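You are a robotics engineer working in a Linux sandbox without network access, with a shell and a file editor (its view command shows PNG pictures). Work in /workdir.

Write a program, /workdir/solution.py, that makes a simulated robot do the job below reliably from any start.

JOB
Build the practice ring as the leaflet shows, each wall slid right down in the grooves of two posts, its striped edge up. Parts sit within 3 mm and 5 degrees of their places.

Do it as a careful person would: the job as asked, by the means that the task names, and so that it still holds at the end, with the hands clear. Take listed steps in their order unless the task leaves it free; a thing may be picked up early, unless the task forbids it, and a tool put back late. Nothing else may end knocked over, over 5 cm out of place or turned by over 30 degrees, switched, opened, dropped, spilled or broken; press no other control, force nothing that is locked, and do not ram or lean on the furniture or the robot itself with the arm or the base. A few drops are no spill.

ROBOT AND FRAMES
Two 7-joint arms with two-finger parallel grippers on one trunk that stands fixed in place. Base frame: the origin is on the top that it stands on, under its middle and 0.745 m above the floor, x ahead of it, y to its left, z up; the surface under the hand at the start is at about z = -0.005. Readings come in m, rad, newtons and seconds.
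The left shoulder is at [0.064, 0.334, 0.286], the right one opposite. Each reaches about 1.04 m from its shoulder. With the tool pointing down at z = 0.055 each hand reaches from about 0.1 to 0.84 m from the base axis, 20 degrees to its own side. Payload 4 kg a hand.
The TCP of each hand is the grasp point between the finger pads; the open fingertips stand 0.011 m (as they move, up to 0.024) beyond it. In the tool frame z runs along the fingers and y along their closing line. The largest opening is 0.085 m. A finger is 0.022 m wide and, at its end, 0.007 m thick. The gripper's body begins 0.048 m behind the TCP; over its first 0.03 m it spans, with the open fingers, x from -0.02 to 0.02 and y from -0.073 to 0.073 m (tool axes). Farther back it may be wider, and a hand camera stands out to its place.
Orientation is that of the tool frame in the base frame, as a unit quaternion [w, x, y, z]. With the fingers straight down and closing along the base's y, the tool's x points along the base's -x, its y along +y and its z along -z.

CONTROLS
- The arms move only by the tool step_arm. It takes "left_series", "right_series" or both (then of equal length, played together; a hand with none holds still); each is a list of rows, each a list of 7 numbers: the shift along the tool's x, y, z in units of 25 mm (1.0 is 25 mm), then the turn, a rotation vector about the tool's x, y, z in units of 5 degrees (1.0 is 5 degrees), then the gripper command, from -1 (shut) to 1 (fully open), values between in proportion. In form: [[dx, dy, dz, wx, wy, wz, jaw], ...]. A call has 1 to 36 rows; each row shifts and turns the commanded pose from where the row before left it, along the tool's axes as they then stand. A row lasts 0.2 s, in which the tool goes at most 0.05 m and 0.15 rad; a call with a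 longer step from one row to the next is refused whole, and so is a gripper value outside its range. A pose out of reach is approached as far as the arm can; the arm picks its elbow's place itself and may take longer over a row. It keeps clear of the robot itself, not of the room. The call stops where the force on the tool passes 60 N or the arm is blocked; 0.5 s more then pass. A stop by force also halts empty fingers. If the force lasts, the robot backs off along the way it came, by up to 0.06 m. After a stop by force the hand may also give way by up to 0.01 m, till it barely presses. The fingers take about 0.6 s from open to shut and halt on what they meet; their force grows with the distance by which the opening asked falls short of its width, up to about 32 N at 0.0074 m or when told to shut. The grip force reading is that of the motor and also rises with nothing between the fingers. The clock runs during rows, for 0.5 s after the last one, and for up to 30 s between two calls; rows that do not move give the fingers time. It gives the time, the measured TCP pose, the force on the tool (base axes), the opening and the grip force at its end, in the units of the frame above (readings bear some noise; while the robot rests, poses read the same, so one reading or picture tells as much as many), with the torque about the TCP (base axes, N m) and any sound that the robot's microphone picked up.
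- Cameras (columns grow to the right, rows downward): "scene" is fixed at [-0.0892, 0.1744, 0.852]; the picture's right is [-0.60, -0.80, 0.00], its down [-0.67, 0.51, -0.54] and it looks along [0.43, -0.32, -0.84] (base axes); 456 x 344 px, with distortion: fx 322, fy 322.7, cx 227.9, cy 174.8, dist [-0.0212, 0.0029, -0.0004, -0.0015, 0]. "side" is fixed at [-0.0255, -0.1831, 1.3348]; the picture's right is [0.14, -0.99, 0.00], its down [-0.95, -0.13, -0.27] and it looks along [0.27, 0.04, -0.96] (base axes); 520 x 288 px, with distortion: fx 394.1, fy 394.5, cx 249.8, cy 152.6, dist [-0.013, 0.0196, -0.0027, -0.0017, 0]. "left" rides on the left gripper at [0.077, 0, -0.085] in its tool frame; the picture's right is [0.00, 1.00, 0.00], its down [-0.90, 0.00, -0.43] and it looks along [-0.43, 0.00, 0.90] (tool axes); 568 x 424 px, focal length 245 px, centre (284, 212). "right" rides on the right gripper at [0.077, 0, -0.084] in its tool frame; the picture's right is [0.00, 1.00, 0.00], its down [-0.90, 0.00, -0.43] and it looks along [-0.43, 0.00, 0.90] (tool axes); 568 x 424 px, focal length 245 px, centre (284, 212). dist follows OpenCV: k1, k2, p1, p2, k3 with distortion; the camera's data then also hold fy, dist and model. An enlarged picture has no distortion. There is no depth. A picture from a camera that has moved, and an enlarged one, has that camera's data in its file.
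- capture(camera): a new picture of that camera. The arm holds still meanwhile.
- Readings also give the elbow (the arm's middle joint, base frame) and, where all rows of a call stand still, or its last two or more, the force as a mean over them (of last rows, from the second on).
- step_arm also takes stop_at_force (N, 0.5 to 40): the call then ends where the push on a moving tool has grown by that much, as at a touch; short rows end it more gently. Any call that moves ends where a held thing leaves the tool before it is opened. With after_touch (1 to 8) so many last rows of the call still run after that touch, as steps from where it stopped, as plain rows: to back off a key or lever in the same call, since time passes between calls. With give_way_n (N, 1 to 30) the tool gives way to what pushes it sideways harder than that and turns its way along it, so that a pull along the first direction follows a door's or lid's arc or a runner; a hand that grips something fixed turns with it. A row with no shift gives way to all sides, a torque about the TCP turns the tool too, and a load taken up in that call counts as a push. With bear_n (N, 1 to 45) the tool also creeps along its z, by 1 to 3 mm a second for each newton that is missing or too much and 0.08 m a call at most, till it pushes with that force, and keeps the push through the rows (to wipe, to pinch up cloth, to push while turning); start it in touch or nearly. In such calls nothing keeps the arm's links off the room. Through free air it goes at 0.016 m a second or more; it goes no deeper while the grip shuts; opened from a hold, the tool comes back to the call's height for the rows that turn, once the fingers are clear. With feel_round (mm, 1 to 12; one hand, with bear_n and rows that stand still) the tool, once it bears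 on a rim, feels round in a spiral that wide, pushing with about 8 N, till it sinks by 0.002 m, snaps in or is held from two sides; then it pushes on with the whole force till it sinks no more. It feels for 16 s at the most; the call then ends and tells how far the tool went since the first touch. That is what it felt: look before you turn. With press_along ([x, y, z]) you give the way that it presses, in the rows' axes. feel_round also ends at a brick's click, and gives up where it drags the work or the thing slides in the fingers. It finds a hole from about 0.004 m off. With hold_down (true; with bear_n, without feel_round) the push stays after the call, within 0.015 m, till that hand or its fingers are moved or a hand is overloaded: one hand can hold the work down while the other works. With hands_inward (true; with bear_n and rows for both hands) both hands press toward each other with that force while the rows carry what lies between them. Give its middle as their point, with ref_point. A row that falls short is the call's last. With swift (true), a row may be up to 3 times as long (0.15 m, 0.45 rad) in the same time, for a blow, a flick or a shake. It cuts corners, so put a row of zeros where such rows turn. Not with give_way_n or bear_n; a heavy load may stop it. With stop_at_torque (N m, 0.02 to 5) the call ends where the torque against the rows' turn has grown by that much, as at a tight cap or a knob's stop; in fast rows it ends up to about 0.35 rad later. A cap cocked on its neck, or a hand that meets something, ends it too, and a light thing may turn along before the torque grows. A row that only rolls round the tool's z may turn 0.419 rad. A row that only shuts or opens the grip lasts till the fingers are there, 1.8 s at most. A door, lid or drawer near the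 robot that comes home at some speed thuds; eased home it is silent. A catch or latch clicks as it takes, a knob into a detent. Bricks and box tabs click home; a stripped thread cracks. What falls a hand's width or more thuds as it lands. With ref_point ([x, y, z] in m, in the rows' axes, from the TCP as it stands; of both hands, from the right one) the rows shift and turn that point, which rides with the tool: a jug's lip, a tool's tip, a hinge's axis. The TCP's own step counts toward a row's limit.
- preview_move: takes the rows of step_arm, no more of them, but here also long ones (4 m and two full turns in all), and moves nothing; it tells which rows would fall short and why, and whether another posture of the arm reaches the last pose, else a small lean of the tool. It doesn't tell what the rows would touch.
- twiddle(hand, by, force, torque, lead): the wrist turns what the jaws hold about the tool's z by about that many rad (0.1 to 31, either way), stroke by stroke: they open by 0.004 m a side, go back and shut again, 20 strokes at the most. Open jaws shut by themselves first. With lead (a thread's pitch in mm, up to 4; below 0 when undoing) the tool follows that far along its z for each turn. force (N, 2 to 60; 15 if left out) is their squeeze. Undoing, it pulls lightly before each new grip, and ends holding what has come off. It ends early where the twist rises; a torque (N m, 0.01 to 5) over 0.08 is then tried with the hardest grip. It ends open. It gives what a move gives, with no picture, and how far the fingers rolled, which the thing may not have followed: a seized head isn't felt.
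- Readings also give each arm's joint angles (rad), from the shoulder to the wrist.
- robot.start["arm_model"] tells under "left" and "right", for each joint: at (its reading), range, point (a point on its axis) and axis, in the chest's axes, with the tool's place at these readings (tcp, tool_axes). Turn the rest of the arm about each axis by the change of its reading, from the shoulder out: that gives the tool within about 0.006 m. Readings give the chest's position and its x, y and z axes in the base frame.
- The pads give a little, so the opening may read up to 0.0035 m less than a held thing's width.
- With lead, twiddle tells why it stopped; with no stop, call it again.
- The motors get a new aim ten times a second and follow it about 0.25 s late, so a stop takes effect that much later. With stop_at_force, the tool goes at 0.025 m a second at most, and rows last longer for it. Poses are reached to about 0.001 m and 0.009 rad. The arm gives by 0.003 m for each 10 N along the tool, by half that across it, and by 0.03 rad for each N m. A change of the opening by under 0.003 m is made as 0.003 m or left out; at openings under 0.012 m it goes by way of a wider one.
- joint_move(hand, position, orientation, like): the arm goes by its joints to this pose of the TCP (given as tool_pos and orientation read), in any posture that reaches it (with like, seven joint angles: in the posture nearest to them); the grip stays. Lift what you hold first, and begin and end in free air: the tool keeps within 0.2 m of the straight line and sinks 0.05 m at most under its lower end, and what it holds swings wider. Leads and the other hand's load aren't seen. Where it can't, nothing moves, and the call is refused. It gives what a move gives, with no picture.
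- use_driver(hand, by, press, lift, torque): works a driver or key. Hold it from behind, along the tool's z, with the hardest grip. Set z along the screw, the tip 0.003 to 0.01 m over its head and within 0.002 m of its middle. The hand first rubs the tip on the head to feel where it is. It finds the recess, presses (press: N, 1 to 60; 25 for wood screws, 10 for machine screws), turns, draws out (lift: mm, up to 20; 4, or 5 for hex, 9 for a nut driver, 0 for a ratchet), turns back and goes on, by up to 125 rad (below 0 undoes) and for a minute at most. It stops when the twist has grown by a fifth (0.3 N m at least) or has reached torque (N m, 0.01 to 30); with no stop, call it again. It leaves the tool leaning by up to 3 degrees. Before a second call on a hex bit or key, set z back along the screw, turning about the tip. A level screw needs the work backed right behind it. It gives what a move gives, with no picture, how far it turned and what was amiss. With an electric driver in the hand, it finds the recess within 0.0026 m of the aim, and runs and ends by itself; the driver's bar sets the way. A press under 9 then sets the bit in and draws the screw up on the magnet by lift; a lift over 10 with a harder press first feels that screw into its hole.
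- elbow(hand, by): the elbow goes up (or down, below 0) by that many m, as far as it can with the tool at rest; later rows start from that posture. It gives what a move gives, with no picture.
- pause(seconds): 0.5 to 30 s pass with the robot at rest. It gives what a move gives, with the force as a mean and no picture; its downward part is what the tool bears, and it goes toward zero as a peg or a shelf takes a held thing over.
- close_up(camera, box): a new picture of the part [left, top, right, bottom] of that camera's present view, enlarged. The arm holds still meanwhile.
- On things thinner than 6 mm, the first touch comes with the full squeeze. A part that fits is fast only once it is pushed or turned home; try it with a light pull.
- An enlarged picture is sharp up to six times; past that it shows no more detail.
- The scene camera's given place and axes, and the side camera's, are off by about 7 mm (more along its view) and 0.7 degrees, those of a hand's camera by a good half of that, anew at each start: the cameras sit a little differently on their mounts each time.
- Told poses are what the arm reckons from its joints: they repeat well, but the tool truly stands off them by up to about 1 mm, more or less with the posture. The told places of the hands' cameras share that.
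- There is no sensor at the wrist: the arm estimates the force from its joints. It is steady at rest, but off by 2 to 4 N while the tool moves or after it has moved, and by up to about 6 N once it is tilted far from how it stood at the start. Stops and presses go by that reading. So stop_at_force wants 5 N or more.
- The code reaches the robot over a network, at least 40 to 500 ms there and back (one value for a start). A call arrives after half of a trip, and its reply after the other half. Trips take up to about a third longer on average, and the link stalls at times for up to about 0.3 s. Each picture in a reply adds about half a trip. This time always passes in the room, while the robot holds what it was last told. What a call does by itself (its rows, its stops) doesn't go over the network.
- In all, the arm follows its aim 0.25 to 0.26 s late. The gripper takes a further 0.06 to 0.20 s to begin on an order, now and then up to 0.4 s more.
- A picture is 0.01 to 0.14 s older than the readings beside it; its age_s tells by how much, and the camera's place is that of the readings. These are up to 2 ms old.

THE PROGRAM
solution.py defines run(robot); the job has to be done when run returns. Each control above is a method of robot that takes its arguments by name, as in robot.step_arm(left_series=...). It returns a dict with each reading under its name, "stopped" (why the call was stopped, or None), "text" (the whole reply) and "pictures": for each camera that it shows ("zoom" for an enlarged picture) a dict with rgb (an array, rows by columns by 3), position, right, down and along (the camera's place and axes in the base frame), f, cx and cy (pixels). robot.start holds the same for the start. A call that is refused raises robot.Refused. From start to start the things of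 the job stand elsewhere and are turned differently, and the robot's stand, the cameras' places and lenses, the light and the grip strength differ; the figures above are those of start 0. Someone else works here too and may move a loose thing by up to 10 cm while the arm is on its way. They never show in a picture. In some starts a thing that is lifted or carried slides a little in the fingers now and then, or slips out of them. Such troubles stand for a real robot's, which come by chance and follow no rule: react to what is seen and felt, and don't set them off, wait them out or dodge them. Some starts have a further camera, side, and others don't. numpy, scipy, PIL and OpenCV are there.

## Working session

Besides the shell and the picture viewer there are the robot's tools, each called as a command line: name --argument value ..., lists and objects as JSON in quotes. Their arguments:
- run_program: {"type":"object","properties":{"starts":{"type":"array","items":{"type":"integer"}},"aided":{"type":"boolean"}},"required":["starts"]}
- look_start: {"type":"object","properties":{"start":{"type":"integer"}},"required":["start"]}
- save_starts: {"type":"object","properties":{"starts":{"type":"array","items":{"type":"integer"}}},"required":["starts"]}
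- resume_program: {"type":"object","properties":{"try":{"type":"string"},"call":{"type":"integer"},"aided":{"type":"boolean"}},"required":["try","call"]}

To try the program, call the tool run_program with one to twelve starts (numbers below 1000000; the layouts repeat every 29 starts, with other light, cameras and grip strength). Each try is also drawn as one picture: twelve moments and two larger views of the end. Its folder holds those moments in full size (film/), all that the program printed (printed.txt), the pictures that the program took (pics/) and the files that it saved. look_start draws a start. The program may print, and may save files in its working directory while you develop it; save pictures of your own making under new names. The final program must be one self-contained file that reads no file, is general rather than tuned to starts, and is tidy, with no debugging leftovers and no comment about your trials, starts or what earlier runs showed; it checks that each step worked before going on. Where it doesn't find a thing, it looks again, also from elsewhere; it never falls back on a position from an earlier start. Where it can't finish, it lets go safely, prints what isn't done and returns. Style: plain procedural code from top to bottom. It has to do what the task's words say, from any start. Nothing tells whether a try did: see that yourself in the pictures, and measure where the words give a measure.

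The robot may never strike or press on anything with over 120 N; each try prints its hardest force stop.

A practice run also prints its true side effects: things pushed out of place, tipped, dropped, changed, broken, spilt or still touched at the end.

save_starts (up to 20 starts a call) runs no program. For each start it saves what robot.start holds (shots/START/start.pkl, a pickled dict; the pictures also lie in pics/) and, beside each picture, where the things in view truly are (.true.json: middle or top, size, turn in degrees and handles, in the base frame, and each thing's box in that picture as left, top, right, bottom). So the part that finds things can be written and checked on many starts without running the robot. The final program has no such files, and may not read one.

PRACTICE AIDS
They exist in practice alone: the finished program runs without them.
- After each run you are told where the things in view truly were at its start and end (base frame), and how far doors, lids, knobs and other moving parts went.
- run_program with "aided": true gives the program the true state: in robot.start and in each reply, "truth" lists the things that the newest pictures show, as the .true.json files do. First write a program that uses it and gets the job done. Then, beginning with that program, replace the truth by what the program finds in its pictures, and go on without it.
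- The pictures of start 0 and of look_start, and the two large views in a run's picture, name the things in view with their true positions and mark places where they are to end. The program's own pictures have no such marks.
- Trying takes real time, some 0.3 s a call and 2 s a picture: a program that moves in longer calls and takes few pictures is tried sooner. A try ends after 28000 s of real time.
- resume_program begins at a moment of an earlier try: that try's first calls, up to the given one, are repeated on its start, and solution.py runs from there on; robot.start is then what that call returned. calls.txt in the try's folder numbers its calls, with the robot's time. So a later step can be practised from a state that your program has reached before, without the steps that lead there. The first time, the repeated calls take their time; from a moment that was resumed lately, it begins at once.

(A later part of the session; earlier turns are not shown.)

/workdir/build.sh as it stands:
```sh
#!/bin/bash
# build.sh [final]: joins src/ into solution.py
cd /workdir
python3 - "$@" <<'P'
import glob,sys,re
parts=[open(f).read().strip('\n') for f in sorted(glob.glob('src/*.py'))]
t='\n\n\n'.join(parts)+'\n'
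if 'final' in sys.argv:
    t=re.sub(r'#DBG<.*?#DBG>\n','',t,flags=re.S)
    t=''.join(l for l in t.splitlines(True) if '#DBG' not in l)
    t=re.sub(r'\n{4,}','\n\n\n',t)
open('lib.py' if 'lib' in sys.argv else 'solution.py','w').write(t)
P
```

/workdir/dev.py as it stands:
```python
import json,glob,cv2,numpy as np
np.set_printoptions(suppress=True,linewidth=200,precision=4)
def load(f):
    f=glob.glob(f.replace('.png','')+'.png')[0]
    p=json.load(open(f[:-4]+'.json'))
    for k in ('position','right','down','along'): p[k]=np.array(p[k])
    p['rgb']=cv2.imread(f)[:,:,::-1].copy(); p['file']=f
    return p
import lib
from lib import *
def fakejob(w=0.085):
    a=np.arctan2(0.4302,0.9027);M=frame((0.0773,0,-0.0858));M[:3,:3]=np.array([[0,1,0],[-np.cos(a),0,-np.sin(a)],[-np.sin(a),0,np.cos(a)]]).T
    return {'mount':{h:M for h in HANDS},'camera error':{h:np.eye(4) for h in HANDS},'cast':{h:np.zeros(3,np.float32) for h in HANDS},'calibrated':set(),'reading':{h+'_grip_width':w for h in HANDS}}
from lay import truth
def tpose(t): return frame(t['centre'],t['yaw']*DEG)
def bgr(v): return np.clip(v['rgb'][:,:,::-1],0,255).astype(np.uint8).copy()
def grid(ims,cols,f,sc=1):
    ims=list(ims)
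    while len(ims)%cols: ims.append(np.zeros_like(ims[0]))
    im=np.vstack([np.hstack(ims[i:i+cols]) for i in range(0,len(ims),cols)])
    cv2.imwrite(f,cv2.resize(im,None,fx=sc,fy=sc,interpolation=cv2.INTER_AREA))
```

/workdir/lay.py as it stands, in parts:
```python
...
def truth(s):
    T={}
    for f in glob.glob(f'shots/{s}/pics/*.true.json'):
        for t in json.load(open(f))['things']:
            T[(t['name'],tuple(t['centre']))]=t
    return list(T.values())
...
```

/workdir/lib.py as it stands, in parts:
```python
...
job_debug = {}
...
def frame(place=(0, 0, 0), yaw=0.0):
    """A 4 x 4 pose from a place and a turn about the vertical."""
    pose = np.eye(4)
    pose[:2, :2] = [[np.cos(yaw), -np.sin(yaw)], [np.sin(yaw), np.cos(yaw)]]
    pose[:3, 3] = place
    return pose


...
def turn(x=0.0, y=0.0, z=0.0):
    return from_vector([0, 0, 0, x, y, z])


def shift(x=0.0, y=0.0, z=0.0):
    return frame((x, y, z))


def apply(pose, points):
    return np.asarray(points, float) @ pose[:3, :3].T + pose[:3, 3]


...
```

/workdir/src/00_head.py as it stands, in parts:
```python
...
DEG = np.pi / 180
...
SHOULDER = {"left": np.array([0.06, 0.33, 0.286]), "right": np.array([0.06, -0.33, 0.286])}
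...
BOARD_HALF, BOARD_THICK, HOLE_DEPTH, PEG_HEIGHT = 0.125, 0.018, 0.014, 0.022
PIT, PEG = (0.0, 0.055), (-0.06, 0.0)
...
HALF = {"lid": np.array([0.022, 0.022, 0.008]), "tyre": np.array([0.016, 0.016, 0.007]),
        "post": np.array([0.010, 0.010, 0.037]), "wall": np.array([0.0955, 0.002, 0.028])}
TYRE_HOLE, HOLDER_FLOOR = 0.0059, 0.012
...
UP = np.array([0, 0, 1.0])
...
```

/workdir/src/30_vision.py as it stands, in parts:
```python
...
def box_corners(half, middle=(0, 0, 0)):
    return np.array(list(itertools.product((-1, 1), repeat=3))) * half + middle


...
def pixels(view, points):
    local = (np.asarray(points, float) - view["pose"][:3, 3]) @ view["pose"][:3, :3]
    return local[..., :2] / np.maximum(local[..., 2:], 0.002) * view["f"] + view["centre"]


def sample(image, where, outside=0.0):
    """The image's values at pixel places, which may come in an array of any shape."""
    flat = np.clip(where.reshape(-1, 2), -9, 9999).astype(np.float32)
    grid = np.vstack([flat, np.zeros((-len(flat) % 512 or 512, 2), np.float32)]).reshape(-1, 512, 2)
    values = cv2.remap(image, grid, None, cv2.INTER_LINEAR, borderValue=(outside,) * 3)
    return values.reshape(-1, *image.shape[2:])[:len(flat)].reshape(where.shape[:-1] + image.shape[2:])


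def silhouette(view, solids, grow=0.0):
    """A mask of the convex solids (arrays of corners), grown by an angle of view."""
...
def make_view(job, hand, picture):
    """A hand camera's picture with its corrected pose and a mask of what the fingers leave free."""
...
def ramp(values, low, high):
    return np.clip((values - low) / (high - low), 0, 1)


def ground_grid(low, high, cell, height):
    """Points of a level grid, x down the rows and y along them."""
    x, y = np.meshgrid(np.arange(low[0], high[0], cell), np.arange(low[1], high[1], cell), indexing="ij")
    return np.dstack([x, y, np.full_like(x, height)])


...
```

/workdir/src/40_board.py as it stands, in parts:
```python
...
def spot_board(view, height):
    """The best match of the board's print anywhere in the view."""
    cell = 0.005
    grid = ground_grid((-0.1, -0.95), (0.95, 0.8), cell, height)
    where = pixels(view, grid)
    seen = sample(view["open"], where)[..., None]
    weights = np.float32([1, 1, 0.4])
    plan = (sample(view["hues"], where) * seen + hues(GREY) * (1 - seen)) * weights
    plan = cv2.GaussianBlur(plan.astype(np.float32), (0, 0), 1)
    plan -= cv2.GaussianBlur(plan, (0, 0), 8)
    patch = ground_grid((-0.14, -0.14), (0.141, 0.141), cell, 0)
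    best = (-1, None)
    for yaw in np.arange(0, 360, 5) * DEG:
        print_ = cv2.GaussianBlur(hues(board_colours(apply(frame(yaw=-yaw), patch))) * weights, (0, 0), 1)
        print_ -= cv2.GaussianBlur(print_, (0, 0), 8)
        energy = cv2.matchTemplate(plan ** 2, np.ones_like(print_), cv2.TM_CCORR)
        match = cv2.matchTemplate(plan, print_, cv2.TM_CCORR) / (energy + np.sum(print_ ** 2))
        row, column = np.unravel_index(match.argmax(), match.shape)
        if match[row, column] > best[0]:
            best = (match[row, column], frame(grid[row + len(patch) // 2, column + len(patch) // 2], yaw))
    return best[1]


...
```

View /workdir/v/a.png

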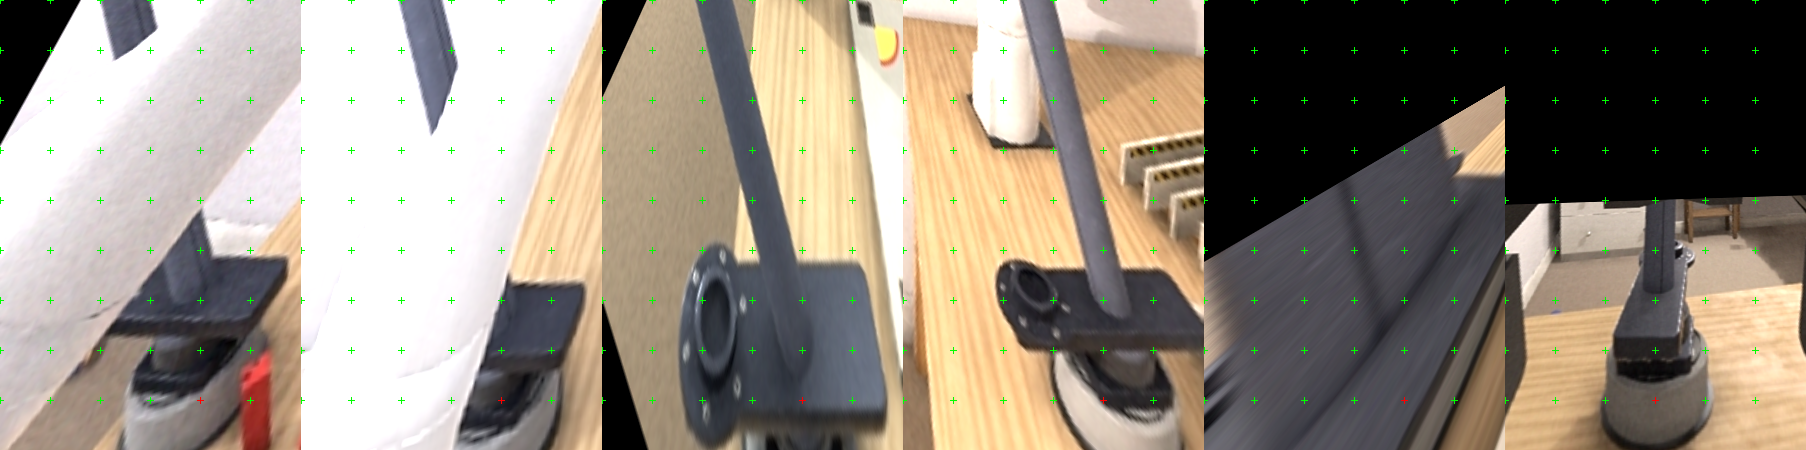

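```bash
cd /workdir; cat >> src/00_head.py <<'E'

# The part of the table that is searched and mapped.
AREA_LOW, AREA_HIGH = np.array([-0.2, -0.95]), np.array([0.9, 0.75])
MAP_CELL, MAP_LEVELS = 0.005, 0.006 + 0.02 * np.arange(15)
E
sed -i 's/grid = ground_grid((-0.1, -0.95), (0.95, 0.8), cell, height)/grid = ground_grid(AREA_LOW, AREA_HIGH, cell, height)/' src/40_board.py
cat > src/50_find.py <<'E'
# ---------------------------------------------------------------- finding the parts

def table_height(job):
    return job["board"][2, 3] - BOARD_THICK


def on_board(job, points):
    return np.abs(apply(inv(job["board"]), points)[..., :2]).max(axis=-1) < BOARD_HALF


def colour_mask(view, name):
    """How well each pixel has the named colour, from 0 to 1."""
    red, yellow, light = np.moveaxis(view["hues"], -1, 0)
    if name == "red":
        return ramp(red - 0.5 * np.maximum(yellow, 0.1), 0.3, 0.5)
    if name == "green":
        return ramp(-red, 0.12, 0.22) * ramp(yellow, 0.02, 0.12)
    if name == "blue":
        return ramp(-red, 0.03, 0.1) * ramp(-yellow, -0.05, 0.03)
    if name == "yellow":
        return ramp(yellow, 0.42, 0.52) * ramp(-red, -0.36, -0.28) * ramp(light, 3.9, 4.3)
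    if name == "white":
        return ramp(-abs(yellow - 0.1), -0.12, -0.06) * ramp(-abs(red - 0.06), -0.14, -0.07) * ramp(light, 4.2, 5.1)
    return ramp(-light, -4.35, -4.0)


def plan_view(views, grid, name):
    """The colour's share at each grid point over the views that see it, and how many do."""
    total, count = 0, 0
    for view in views:
        both = sample(np.dstack([colour_mask(view, name) * view["open"], view["open"]]), pixels(view, grid))
        total, count = total + both[..., 0], count + both[..., 1]
    return total / np.maximum(count, 1), count


def ring_mean(plan, cell, inner, outer):
    steps = np.arange(-int(outer / cell), int(outer / cell) + 1) * cell
    radius = np.hypot(*np.meshgrid(steps, steps))
    ring = ((radius >= inner) & (radius <= outer)).astype(np.float32)
    return cv2.filter2D(plan, -1, ring / ring.sum())


def peaks(score, grid, least, apart):
    """Rows and columns of the best scores, best first."""
    score, found = score.copy(), []
    while score.max() > least and len(found) < 8:
        found.append(np.unravel_index(score.argmax(), score.shape))
        score[norm(grid[..., :2] - grid[found[-1]][:2], axis=-1) < apart] = 0
    return found


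def spot_parts(job, views, kind, low=AREA_LOW, high=AREA_HIGH):
    """Rough poses of the lids, tyres or standing posts that the views agree on, best first."""
    cell = 0.003 if kind == "post" else 0.002
    grid = ground_grid(low, high, cell, table_height(job) + HALF[kind][2])
    grid[..., 2] += BOARD_THICK * on_board(job, grid)
    top = grid + HALF[kind][2] * UP
    if kind == "lid":
        (green, count), (blue, _) = plan_view(views, top, "green"), plan_view(views, top, "blue")
        score = np.minimum(ring_mean(green, cell, 0, 0.009), ring_mean(blue, cell, 0.015, 0.019))
        score -= ring_mean(blue, cell, 0.031, 0.035)
    elif kind == "tyre":
        (yellow, count), (dark, _) = plan_view(views, top, "yellow"), plan_view(views, top, "dark")
        score = np.minimum(ring_mean(yellow, cell, 0.008, 0.014), 0.2 + ring_mean(dark, cell, 0, 0.004))
        score -= ring_mean(yellow, cell, 0.025, 0.029)
    else:
        levels = [plan_view(views, grid + height * UP, "red") for height in np.linspace(-0.03, 0.035, 5)]
        count = np.min([level[1] for level in levels], axis=0)
        score = np.min([ring_mean(level[0], cell, 0, 0.009) for level in levels], axis=0)
        score -= 0.5 * np.min([ring_mean(level[0], cell, 0.018, 0.024) for level in levels], axis=0)
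    job_debug["scores"] = [round(float(score[at]), 2) for at in peaks(score * (count > 1.5), grid, 0.3, 0.02)]  #DBG
    return [frame(grid[at]) for at in peaks(score * (count > 1.5), grid, 0.55, 0.02)]


def spot_walls(job, views, low=AREA_LOW, high=AREA_HIGH):
    """Rough poses of the walls that stand in the holder, found by their bright top edges."""
    cell = 0.002
    grid = ground_grid(low, high, cell, table_height(job) + HOLDER_FLOOR + 2 * HALF["wall"][2])
    white, count = plan_view(views, grid, "white")
    white = cv2.morphologyEx(white, cv2.MORPH_TOPHAT, np.ones((7, 7), np.uint8))
    patch = ground_grid((-0.11, -0.11), (0.111, 0.111), cell, 0)
    score, yaws = np.zeros_like(white), np.zeros_like(white)
    for yaw in np.arange(0, 180, 1.5) * DEG:
        along, across = np.moveaxis(abs(apply(frame(yaw=-yaw), patch))[..., :2], -1, 0)
        strip = ramp(-across, -0.003, -0.001) * np.where(along < HALF["wall"][0], 1.0, -1.0 * (along < 0.108))
        flanks = (abs(across - 0.008) < 0.002) & (along < HALF["wall"][0])
        match = cv2.filter2D(white, -1, strip / strip[strip > 0].sum() - flanks / flanks.sum())
        yaws[match > score] = yaw
        score = np.maximum(score, match)
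    walls = []
    job_debug["scores"] = []  #DBG
    while score.max() > 0.25 and len(walls) < 4:
        job_debug["scores"].append(round(float(score.max()), 2))  #DBG
        at = np.unravel_index(score.argmax(), score.shape)
        walls.append(frame(grid[at] - HALF["wall"][2] * UP, float(yaws[at])))
        score[np.all(abs(apply(inv(walls[-1]), grid))[..., :2] < (0.19, 0.02), axis=-1)] = 0
    job_debug["scores"].append(round(float(score.max()), 2))  #DBG
    return walls


# ---------------------------------------------------------------- what stands in the way

def solid_of(part):
    return apply(part["pose"], box_corners(HALF[part["kind"]]))


def table_hues(job, views):
    """The table's hues, taken from a band around the board."""
    ring = ground_grid((-0.2, -0.2), (0.2, 0.2), 0.01, -BOARD_THICK).reshape(-1, 3)
    ring = apply(job["board"], ring[np.abs(ring[:, :2]).max(axis=1) > 0.14])
    return np.median(np.vstack([sample(view["hues"], pixels(view, ring))[sample(view["open"], pixels(view, ring)) > 0.99]
                                for view in views]), axis=0)


def update_map(job, views):
    """Clears the space through which the views see the table or the kit. The rest is clutter."""
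    grid = ground_grid(AREA_LOW, AREA_HIGH, MAP_CELL, table_height(job))
    known = [solid_of(part) for part in job["parts"]]
    known += [apply(pose, box_corners(half)) for pose, half, _ in kit_boxes(job, job["parts"])]
    for view in views:
        off = view["hues"] - job["table hues"]
        table = (abs(off[..., 0] - 0.03) < 0.09) & (abs(off[..., 1] - 0.06) < 0.125)
        table = cv2.morphologyEx(table.astype(np.uint8), cv2.MORPH_OPEN, np.ones((3, 3), np.uint8))
        _, labels, stats, _ = cv2.connectedComponentsWithStats(table)
        table = (table > 0) & (stats[labels, cv2.CC_STAT_AREA] > 500)
        clear = np.maximum(table, silhouette(view, known, 0.012)) * view["open"]
        job["looked at"] |= sample(view["open"], pixels(view, grid)) > 0.5
        for level, height in enumerate(MAP_LEVELS):
            unsure = job["clutter"] > level
            through = sample(clear, pixels(view, grid[unsure] + height * UP)) > 0.5
            job["clutter"][unsure] = np.where(through, level, job["clutter"][unsure])
    clutter = cv2.morphologyEx(job["clutter"] * job["looked at"], cv2.MORPH_OPEN, np.ones((3, 3), np.uint8))
    job["room"] = np.array([cv2.distanceTransform((clutter <= level).astype(np.uint8), cv2.DIST_L2, 5)
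                            - cv2.distanceTransform((clutter > level).astype(np.uint8), cv2.DIST_L2, 5)
                            for level in range(len(MAP_LEVELS) + 1)]).clip(-99, 99) * MAP_CELL


def kit_boxes(job, skip=()):
    """The board, the peg, the holder and the parts as (pose, half size, rounding)."""
    boxes = [(job["board"] @ shift(z=-BOARD_THICK / 2), (BOARD_HALF, BOARD_HALF, BOARD_THICK / 2), 0),
             (job["board"] @ shift(*PEG, PEG_HEIGHT / 2), (0.005, 0.005, PEG_HEIGHT / 2), 0)]
    boxes += [(slot @ shift(z=-0.027), (0.06, 0.022, 0.013), 0) for slot in job["holder"]]
    return boxes + [(part["pose"], HALF[part["kind"]], 0) for part in job["parts"]
                    if not any(part is other for other in skip)]


def robot_boxes():
    """The arms' feet and the mast between them."""
    boxes = [(shift(z=0.02), (0, 0, 0.03), 0.055), (shift(-0.02, 0, 0.098), (0.09, 0.027, 0.014), 0),
             (shift(-0.095, 0, 0.45) @ turn(y=-15.5 * DEG), (0, 0, 0.36), 0.024)]
    for x, y, z in SHOULDER.values():
        boxes += [(shift(x, y), (0.055, 0.055, 0.008), 0), (shift(x, y, 0.1), (0, 0, 0.12), 0.048),
                  (shift(x, y, z), (0, 0, 0.02), 0.072)]
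    return boxes


def box_distance(boxes, points):
    """The least distance from the points to the boxes, below zero inside one."""
    least, middle = 1.0, points.mean(axis=0)
    spread = norm(points - middle, axis=1).max()
    for pose, half, rounding in boxes:
        if norm(np.maximum(abs((middle - pose[:3, 3]) @ pose[:3, :3]) - half, 0)) - rounding - spread < min(least, 0.04):
            beyond = abs((points - pose[:3, 3]) @ pose[:3, :3]) - half
            least = min(least, np.min(norm(np.maximum(beyond, 0), axis=1) + np.minimum(beyond.max(axis=1), 0)) - rounding)
    return least


def clutter_distance(job, points):
    """The least level distance from the points to the mapped clutter."""
    level = np.searchsorted(MAP_LEVELS[1:], points[:, 2] - table_height(job))
    level[points[:, 2] - table_height(job) > MAP_LEVELS[-1]] = len(MAP_LEVELS)
    cells = np.clip(((points[:, :2] - AREA_LOW) / MAP_CELL).round().astype(int), 0, np.array(job["clutter"].shape) - 1)
    return job["room"][level, cells[:, 0], cells[:, 1]].min()
E
./build.sh lib; cat > t4.py <<'E'
from dev import *
import pickle,time
D=pickle.load(open('D1.pkl','rb'));ims=[]
for s,(job,fs) in D.items():
    T=truth(s);vs=[make_view(job,h,load(f)) for h,f in fs];job['parts']=[];t0=time.time()
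    for kind,n in (('lid','pit lid'),('tyre','small yellow tyre'),('post','corner post'),('wall','ring wall')):
        ps=spot_parts(job,vs,kind) if kind!='wall' else spot_walls(job,vs)
        print(s,kind,lib.job_debug['scores'],[round(min(norm(p[:3,3]-t['centre']) for t in T if t['name']==n)*1000) for p in ps],round(time.time()-t0,1))
        job['parts']+=[{'kind':kind,'pose':p} for p in ps]
    job['holder']=ps;job['table hues']=table_hues(job,vs)
    sh=ground_grid(AREA_LOW,AREA_HIGH,MAP_CELL,0).shape[:2];job['clutter']=np.full(sh,15,np.uint8);job['looked at']=np.zeros(sh,bool)
    update_map(job,vs);print(time.time()-t0)
    im=cv2.applyColorMap(job['clutter']*job['looked at']*17,cv2.COLORMAP_JET)
    for t in T: cv2.polylines(im,[cv2.convexHull(((apply(tpose(t),box_corners(np.array(t['size'])/2))[:,:2]-AREA_LOW)/MAP_CELL)[:,::-1].round().astype(np.int32))],True,(255,255,255))
    ims.append(cv2.resize(im[::-1,::-1],None,fx=1.8,fy=1.8,interpolation=0))
grid(ims,3,'v/a.png')
E
python3 t4.py
```

```text
1 lid [0.96] [0] 0.7
1 tyre [0.97] [1] 1.3
1 post [0.91, 0.9, 0.9, 0.89, 0.42, 0.4, 0.36] [3, 3, 1, 2] 2.1
1 wall [0.85, 0.78, 0.77, 0.76, 0.35] [3, 1, 1, 1] 4.9
5.463212490081787
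4 lid [0.95] [1] 0.5
4 tyre [0.99] [1] 1.2
4 post [0.92, 0.91, 0.9, 0.89, 0.42, 0.33, 0.33] [2, 3, 3, 3] 1.9
4 wall [0.76, 0.72, 0.68, 0.64, 0.34] [1, 0, 0, 1] 4.9
5.363658666610718
5 lid [0.96] [1] 0.3
5 tyre [0.38] [] 0.7
5 post [0.9, 0.9, 0.89, 0.88, 0.46, 0.39, 0.33] [1, 1, 3, 3] 1.1
5 wall [0.76, 0.76, 0.72, 0.65, 0.34] [2, 27, 2, 1] 3.9
4.189755439758301
6 lid [0.95] [1] 0.4
6 tyre [1.0] [1] 0.7
6 post [0.92, 0.9, 0.89, 0.44, 0.39, 0.33] [1, 1, 2] 1.0
6 wall [0.84, 0.84, 0.84, 0.77, 0.24] [1, 1, 1, 4] 3.8
4.01516318321228
18 lid [0.96] [1] 0.7
18 tyre [1.0] [1] 1.3
18 post [0.9, 0.89, 0.88, 0.88, 0.44, 0.42, 0.4] [1, 3, 2, 1] 2.1
18 wall [0.81, 0.64, 0.63, 0.58, 0.23] [14, 3, 2, 0] 5.5
6.034553289413452
25 lid [0.96] [1] 0.6
25 tyre [1.0, 0.84] [1, 513] 1.2
25 post [0.93, 0.92, 0.91, 0.89, 0.45, 0.35, 0.32] [1, 2, 1, 1] 2.0
25 wall [0.8, 0.79, 0.78, 0.74, 0.33] [1, 1, 1, 2] 5.1
5.6459455490112305
```

View /workdir/v/a.png

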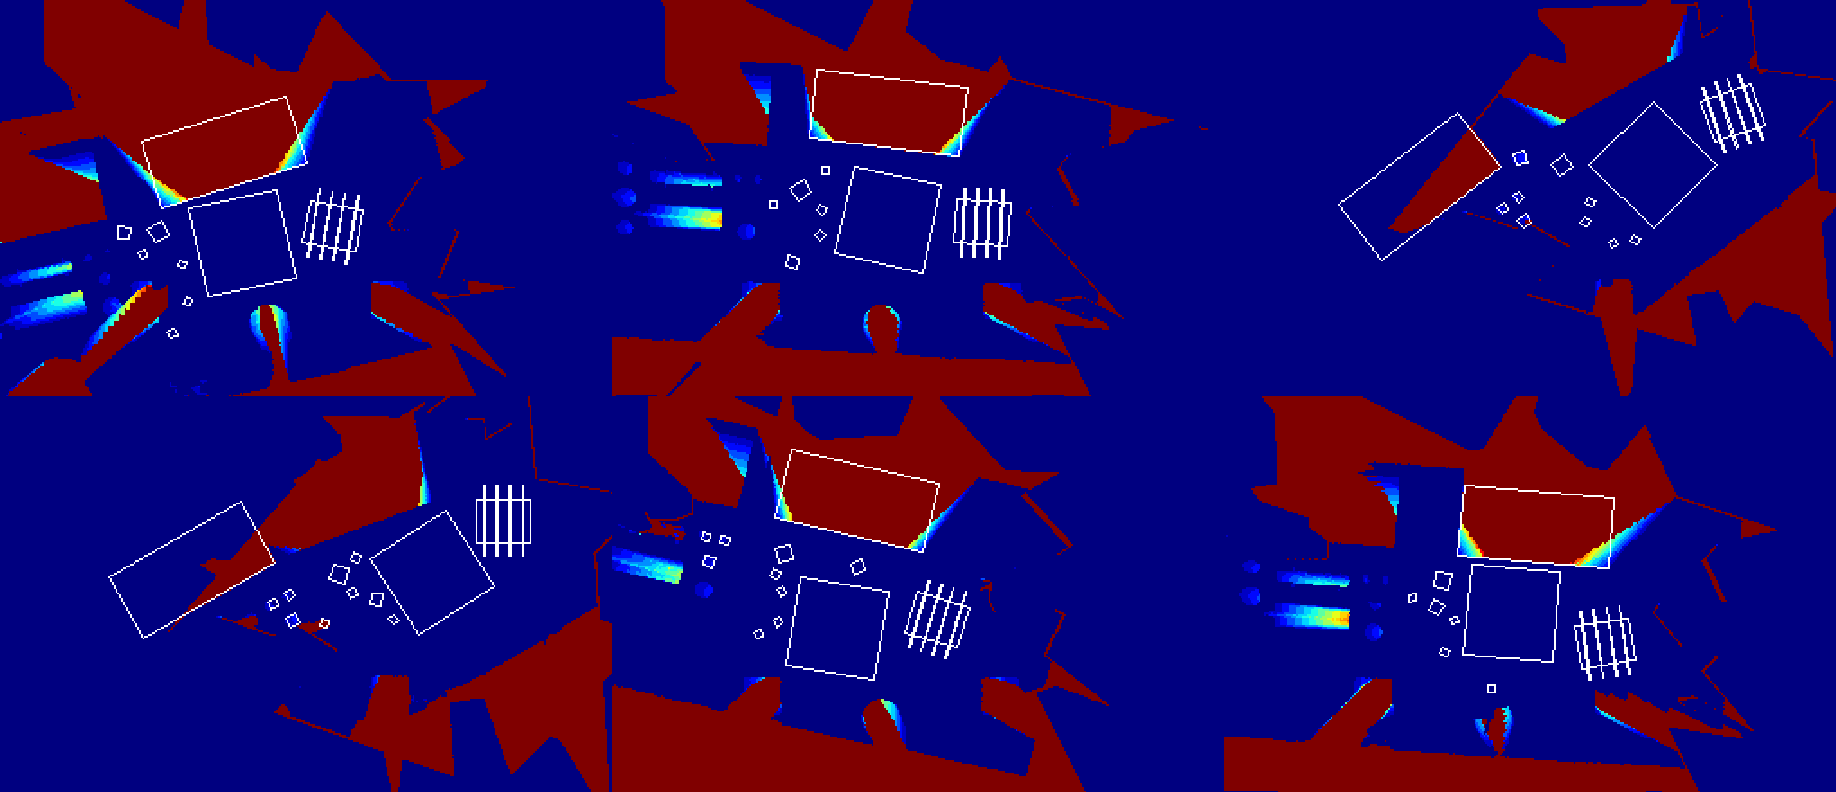

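```bash
cd /workdir && ls && cat build.sh && cat src/00_head.py src/05_dbg.py src/10_geom.py src/20_motion.py
```

```text
D1.pkl
base.py
build.sh
cal9.pkl
collect1.py
dev.py
lay.py
lib.py
m1.py
m2.py
m3.py
mont.py
pics
runs
shots
solution.py
src
start0
summ.py
summ.txt
t1.py
t2.py
t3.py
t4.py
v
#!/bin/bash
# build.sh [final]: joins src/ into solution.py
cd /workdir
python3 - "$@" <<'P'
import glob,sys,re
parts=[open(f).read().strip('\n') for f in sorted(glob.glob('src/*.py'))]
t='\n\n\n'.join(parts)+'\n'
if 'final' in sys.argv:
    t=re.sub(r'#DBG<.*?#DBG>\n','',t,flags=re.S)
    t=''.join(l for l in t.splitlines(True) if '#DBG' not in l)
    t=re.sub(r'\n{4,}','\n\n\n',t)
open('lib.py' if 'lib' in sys.argv else 'solution.py','w').write(t)
P
"""Builds the practice ring: lid into the pit, tyre onto the peg, four posts, four walls.

The hand cameras are calibrated on the board's print. Each part is found, measured from close
by, gripped, measured again in the fingers, lined up by sight, fed in by feel and checked.
Lengths are in metres, angles in radians, poses are 4 x 4 matrices in the base frame.
"""
import itertools

import cv2
import numpy as np
from numpy.linalg import inv, norm
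from scipy.ndimage import gaussian_filter1d
from scipy.optimize import least_squares
from scipy.spatial.transform import Rotation

MM = 0.001
DEG = np.pi / 180

# The robot.
HANDS = ("left", "right")
SHOULDER = {"left": np.array([0.06, 0.33, 0.286]), "right": np.array([0.06, -0.33, 0.286])}
UPPER_ARM, FOREARM, WRIST_TO_TCP = 0.421, 0.314, 0.309
FULL_OPENING = 0.085
FINGERS_DOWN = np.diag([-1.0, 1.0, -1.0, 1.0])
CAMERA_PLACE = np.array([0.077, 0.0, -0.086])
PICTURE_SIZE = np.array([568, 424])

# The kit. A part's frame lies in its middle, the board's in the middle of its top face.
# A post's grooves face its +x and +y; a wall runs along its x.
BOARD_HALF, BOARD_THICK, HOLE_DEPTH, PEG_HEIGHT = 0.125, 0.018, 0.014, 0.022
PIT, PEG = (0.0, 0.055), (-0.06, 0.0)
SOCKETS = ((-0.1, -0.1), (0.1, -0.1), (0.1, 0.1), (-0.1, 0.1))
HALF = {"lid": np.array([0.022, 0.022, 0.008]), "tyre": np.array([0.016, 0.016, 0.007]),
        "post": np.array([0.010, 0.010, 0.037]), "wall": np.array([0.0955, 0.002, 0.028])}
TYRE_HOLE, HOLDER_FLOOR = 0.0059, 0.012
SIDES = np.array([[1.0, 0, 0], [0, 1, 0], [-1, 0, 0], [0, -1, 0]])
UP = np.array([0, 0, 1.0])

# Typical colours, used only for the direction in which colour changes across an edge.
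GREY, DARK, WHITE, WOOD = (165, 155, 140), (65, 55, 52), (215, 205, 190), (150, 120, 82)
RED, BLUE, GREEN, YELLOW = (185, 52, 50), (120, 155, 185), (70, 105, 75), (205, 185, 75)

# The part of the table that is searched and mapped.
AREA_LOW, AREA_HIGH = np.array([-0.2, -0.95]), np.array([0.9, 0.75])
MAP_CELL, MAP_LEVELS = 0.005, 0.006 + 0.02 * np.arange(15)
#DBG<
job_debug = {}
#DBG>
# ---------------------------------------------------------------- geometry

def frame(place=(0, 0, 0), yaw=0.0):
    """A 4 x 4 pose from a place and a turn about the vertical."""
    pose = np.eye(4)
    pose[:2, :2] = [[np.cos(yaw), -np.sin(yaw)], [np.sin(yaw), np.cos(yaw)]]
    pose[:3, 3] = place
    return pose


def from_vector(vector):
    """A pose from a shift and a rotation vector."""
    pose = np.eye(4)
    pose[:3, :3] = cv2.Rodrigues(np.array(vector[3:], float))[0]
    pose[:3, 3] = vector[:3]
    return pose


def to_vector(pose):
    return np.r_[pose[:3, 3], Rotation.from_matrix(pose[:3, :3]).as_rotvec()]


def turn(x=0.0, y=0.0, z=0.0):
    return from_vector([0, 0, 0, x, y, z])


def shift(x=0.0, y=0.0, z=0.0):
    return frame((x, y, z))


def apply(pose, points):
    return np.asarray(points, float) @ pose[:3, :3].T + pose[:3, 3]


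def yaw_of(pose):
    return np.arctan2(pose[1, 0] - pose[0, 1], pose[0, 0] + pose[1, 1])


def tilt_of(pose):
    return np.arccos(np.clip(pose[2, 2], -1, 1))


def wrap(angle, period=2 * np.pi):
    return (angle + period / 2) % period - period / 2


def unit(vectors):
    vectors = np.asarray(vectors, float)
    return vectors / np.maximum(norm(vectors, axis=-1, keepdims=True), 1e-12)
# ---------------------------------------------------------------- moving the arms

def tool_down(place, yaw, pitch=0.0):
    """A tool pose with the fingers down, turned by yaw and leaning about the closing line."""
    return frame(place, yaw) @ FINGERS_DOWN @ turn(y=pitch)


def tool_now(job, hand):
    w, x, y, z = job["reading"][hand + "_orientation"]
    pose = frame(job["reading"][hand + "_tool_pos"])
    pose[:3, :3] = Rotation.from_quat([x, y, z, w]).as_matrix()
    return pose


def opening_now(job, hand):
    return job["reading"][hand + "_grip_width"]


def wrist_offset(hand, pose):
    return pose[:3, 3] - WRIST_TO_TCP * pose[:3, 2] - SHOULDER[hand]


def lean_and_yaw(pose):
    """Splits a tool's orientation into a lean (rotation vector) and a turn about the vertical."""
    axis = np.cross([0, 0, -1.0], pose[:3, 2])
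    lean = unit(axis) * np.arctan2(norm(axis), -pose[2, 2])
    return lean, yaw_of(turn(*-lean) @ pose @ FINGERS_DOWN)


def wrist_roll(hand, pose):
    """Roughly how far the last joint stands from the middle of its range at this pose."""
    offset = wrist_offset(hand, pose)
    return wrap(lean_and_yaw(pose)[1] - np.arctan2(offset[1], offset[0]) - np.pi)


def glide(start, goal, step=0.04, angle=0.13):
    """Evenly spaced poses on the direct way, without the start."""
    spin = to_vector(inv(start) @ goal)[3:]
    way = goal[:3, 3] - start[:3, 3]
    count = max(1, int(np.ceil(max(norm(way) / step, norm(spin) / angle))))
    return [shift(*way * k / count) @ start @ turn(*spin * k / count) for k in range(1, count + 1)]


def swing(hand, start, goal, roll=None):
    """Like glide, but turns the way that the wrist allows and keeps out from the shoulder."""
    (lean0, yaw0), (lean1, yaw1) = lean_and_yaw(start), lean_and_yaw(goal)
    near, far = wrist_offset(hand, start), wrist_offset(hand, goal)
    roll = wrist_roll(hand, start) if roll is None else roll
    expected = wrist_roll(hand, goal) - roll + np.arctan2(far[1], far[0]) - np.arctan2(near[1], near[0])
    spin = expected + wrap(yaw1 - yaw0 - expected)
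    way = goal[:3, 3] - start[:3, 3]
    count = max(1, int(np.ceil(max(norm(way) / 0.035, (abs(spin) + norm(lean1 - lean0)) / 0.13))))
    poses = [start]
    for share in np.arange(1, count + 1) / count:
        pose = (shift(*start[:3, 3] + way * share) @ turn(*lean0 + (lean1 - lean0) * share)
                @ tool_down((0, 0, 0), yaw0 + spin * share))
        offset = wrist_offset(hand, pose)
        least = np.sqrt(max(min(0.27, norm(near), norm(far)) ** 2 - offset[2] ** 2, 0))
        pose[:2, 3] += unit(offset[:2]) * max(0, least - norm(offset[:2]))
        poses += glide(poses[-1], pose, 0.045, 0.14)
    return poses[1:]


def rows_along(start, poses, opening):
    jaw = float(np.clip(2 * opening / FULL_OPENING - 1, -1, 1))
    rows = []
    for before, after in zip([start] + poses, poses):
        step = to_vector(inv(before) @ after)
        rows.append([*map(float, step[:3] / 0.025), *map(float, step[3:] / (5 * DEG)), jaw])
    return rows


def can_follow(job, hand, poses):
    """Asks the robot whether the arm gets through these poses from where it stands."""
    keep = np.unique(np.linspace(0, len(poses) - 1, 36).round().astype(int))
    rows = rows_along(job["aim"][hand], [poses[k] for k in keep], job["opening"][hand])
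    try:
        return "fall short" not in job["robot"].preview_move(**{hand + "_series": rows})["text"]
    except job["robot"].Refused:
        return False


def follow(job, hand, poses, rest=0, **options):
    """Drives through the poses, then rests for some rows. Tells whether the last was reached."""
    poses = list(poses) or [job["aim"][hand]]
    poses += [poses[-1]] * rest
    for first in range(0, len(poses), 36):
        chunk = poses[first:first + 36]
        rows = rows_along(job["aim"][hand], chunk, job["opening"][hand])
        job["reading"] = job["robot"].step_arm(**{hand + "_series": rows}, **options)
        # Rows count from the commanded pose, which the readings only scatter around.
        now = tool_now(job, hand)
        miss = to_vector(inv(now) @ chunk[-1])
        if job["reading"]["stopped"] or norm(miss[:3]) > 4 * MM or norm(miss[3:]) > 2 * DEG:
            job["aim"][hand] = now
            print("follow short", hand, job["reading"]["stopped"], (miss * 1000).round(1))  #DBG
            return False
        scatter = np.repeat([0.6 * MM, 0.3 * DEG], 3)
        job["aim"][hand] = now @ from_vector(np.clip(miss * np.repeat([0.75, 0.9], 3), -scatter, scatter))
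    return True


def way_to(job, hand, goal):
    """The poses from where the hand stands to the goal."""
    last_joint = job["reading"][hand + "_joint angles"][6]
    return swing(hand, job["aim"][hand], goal, -last_joint if hand == "left" else last_joint)


def set_opening(job, hand, opening):
    job["opening"][hand] = opening
    follow(job, hand, [], rest=1)
```

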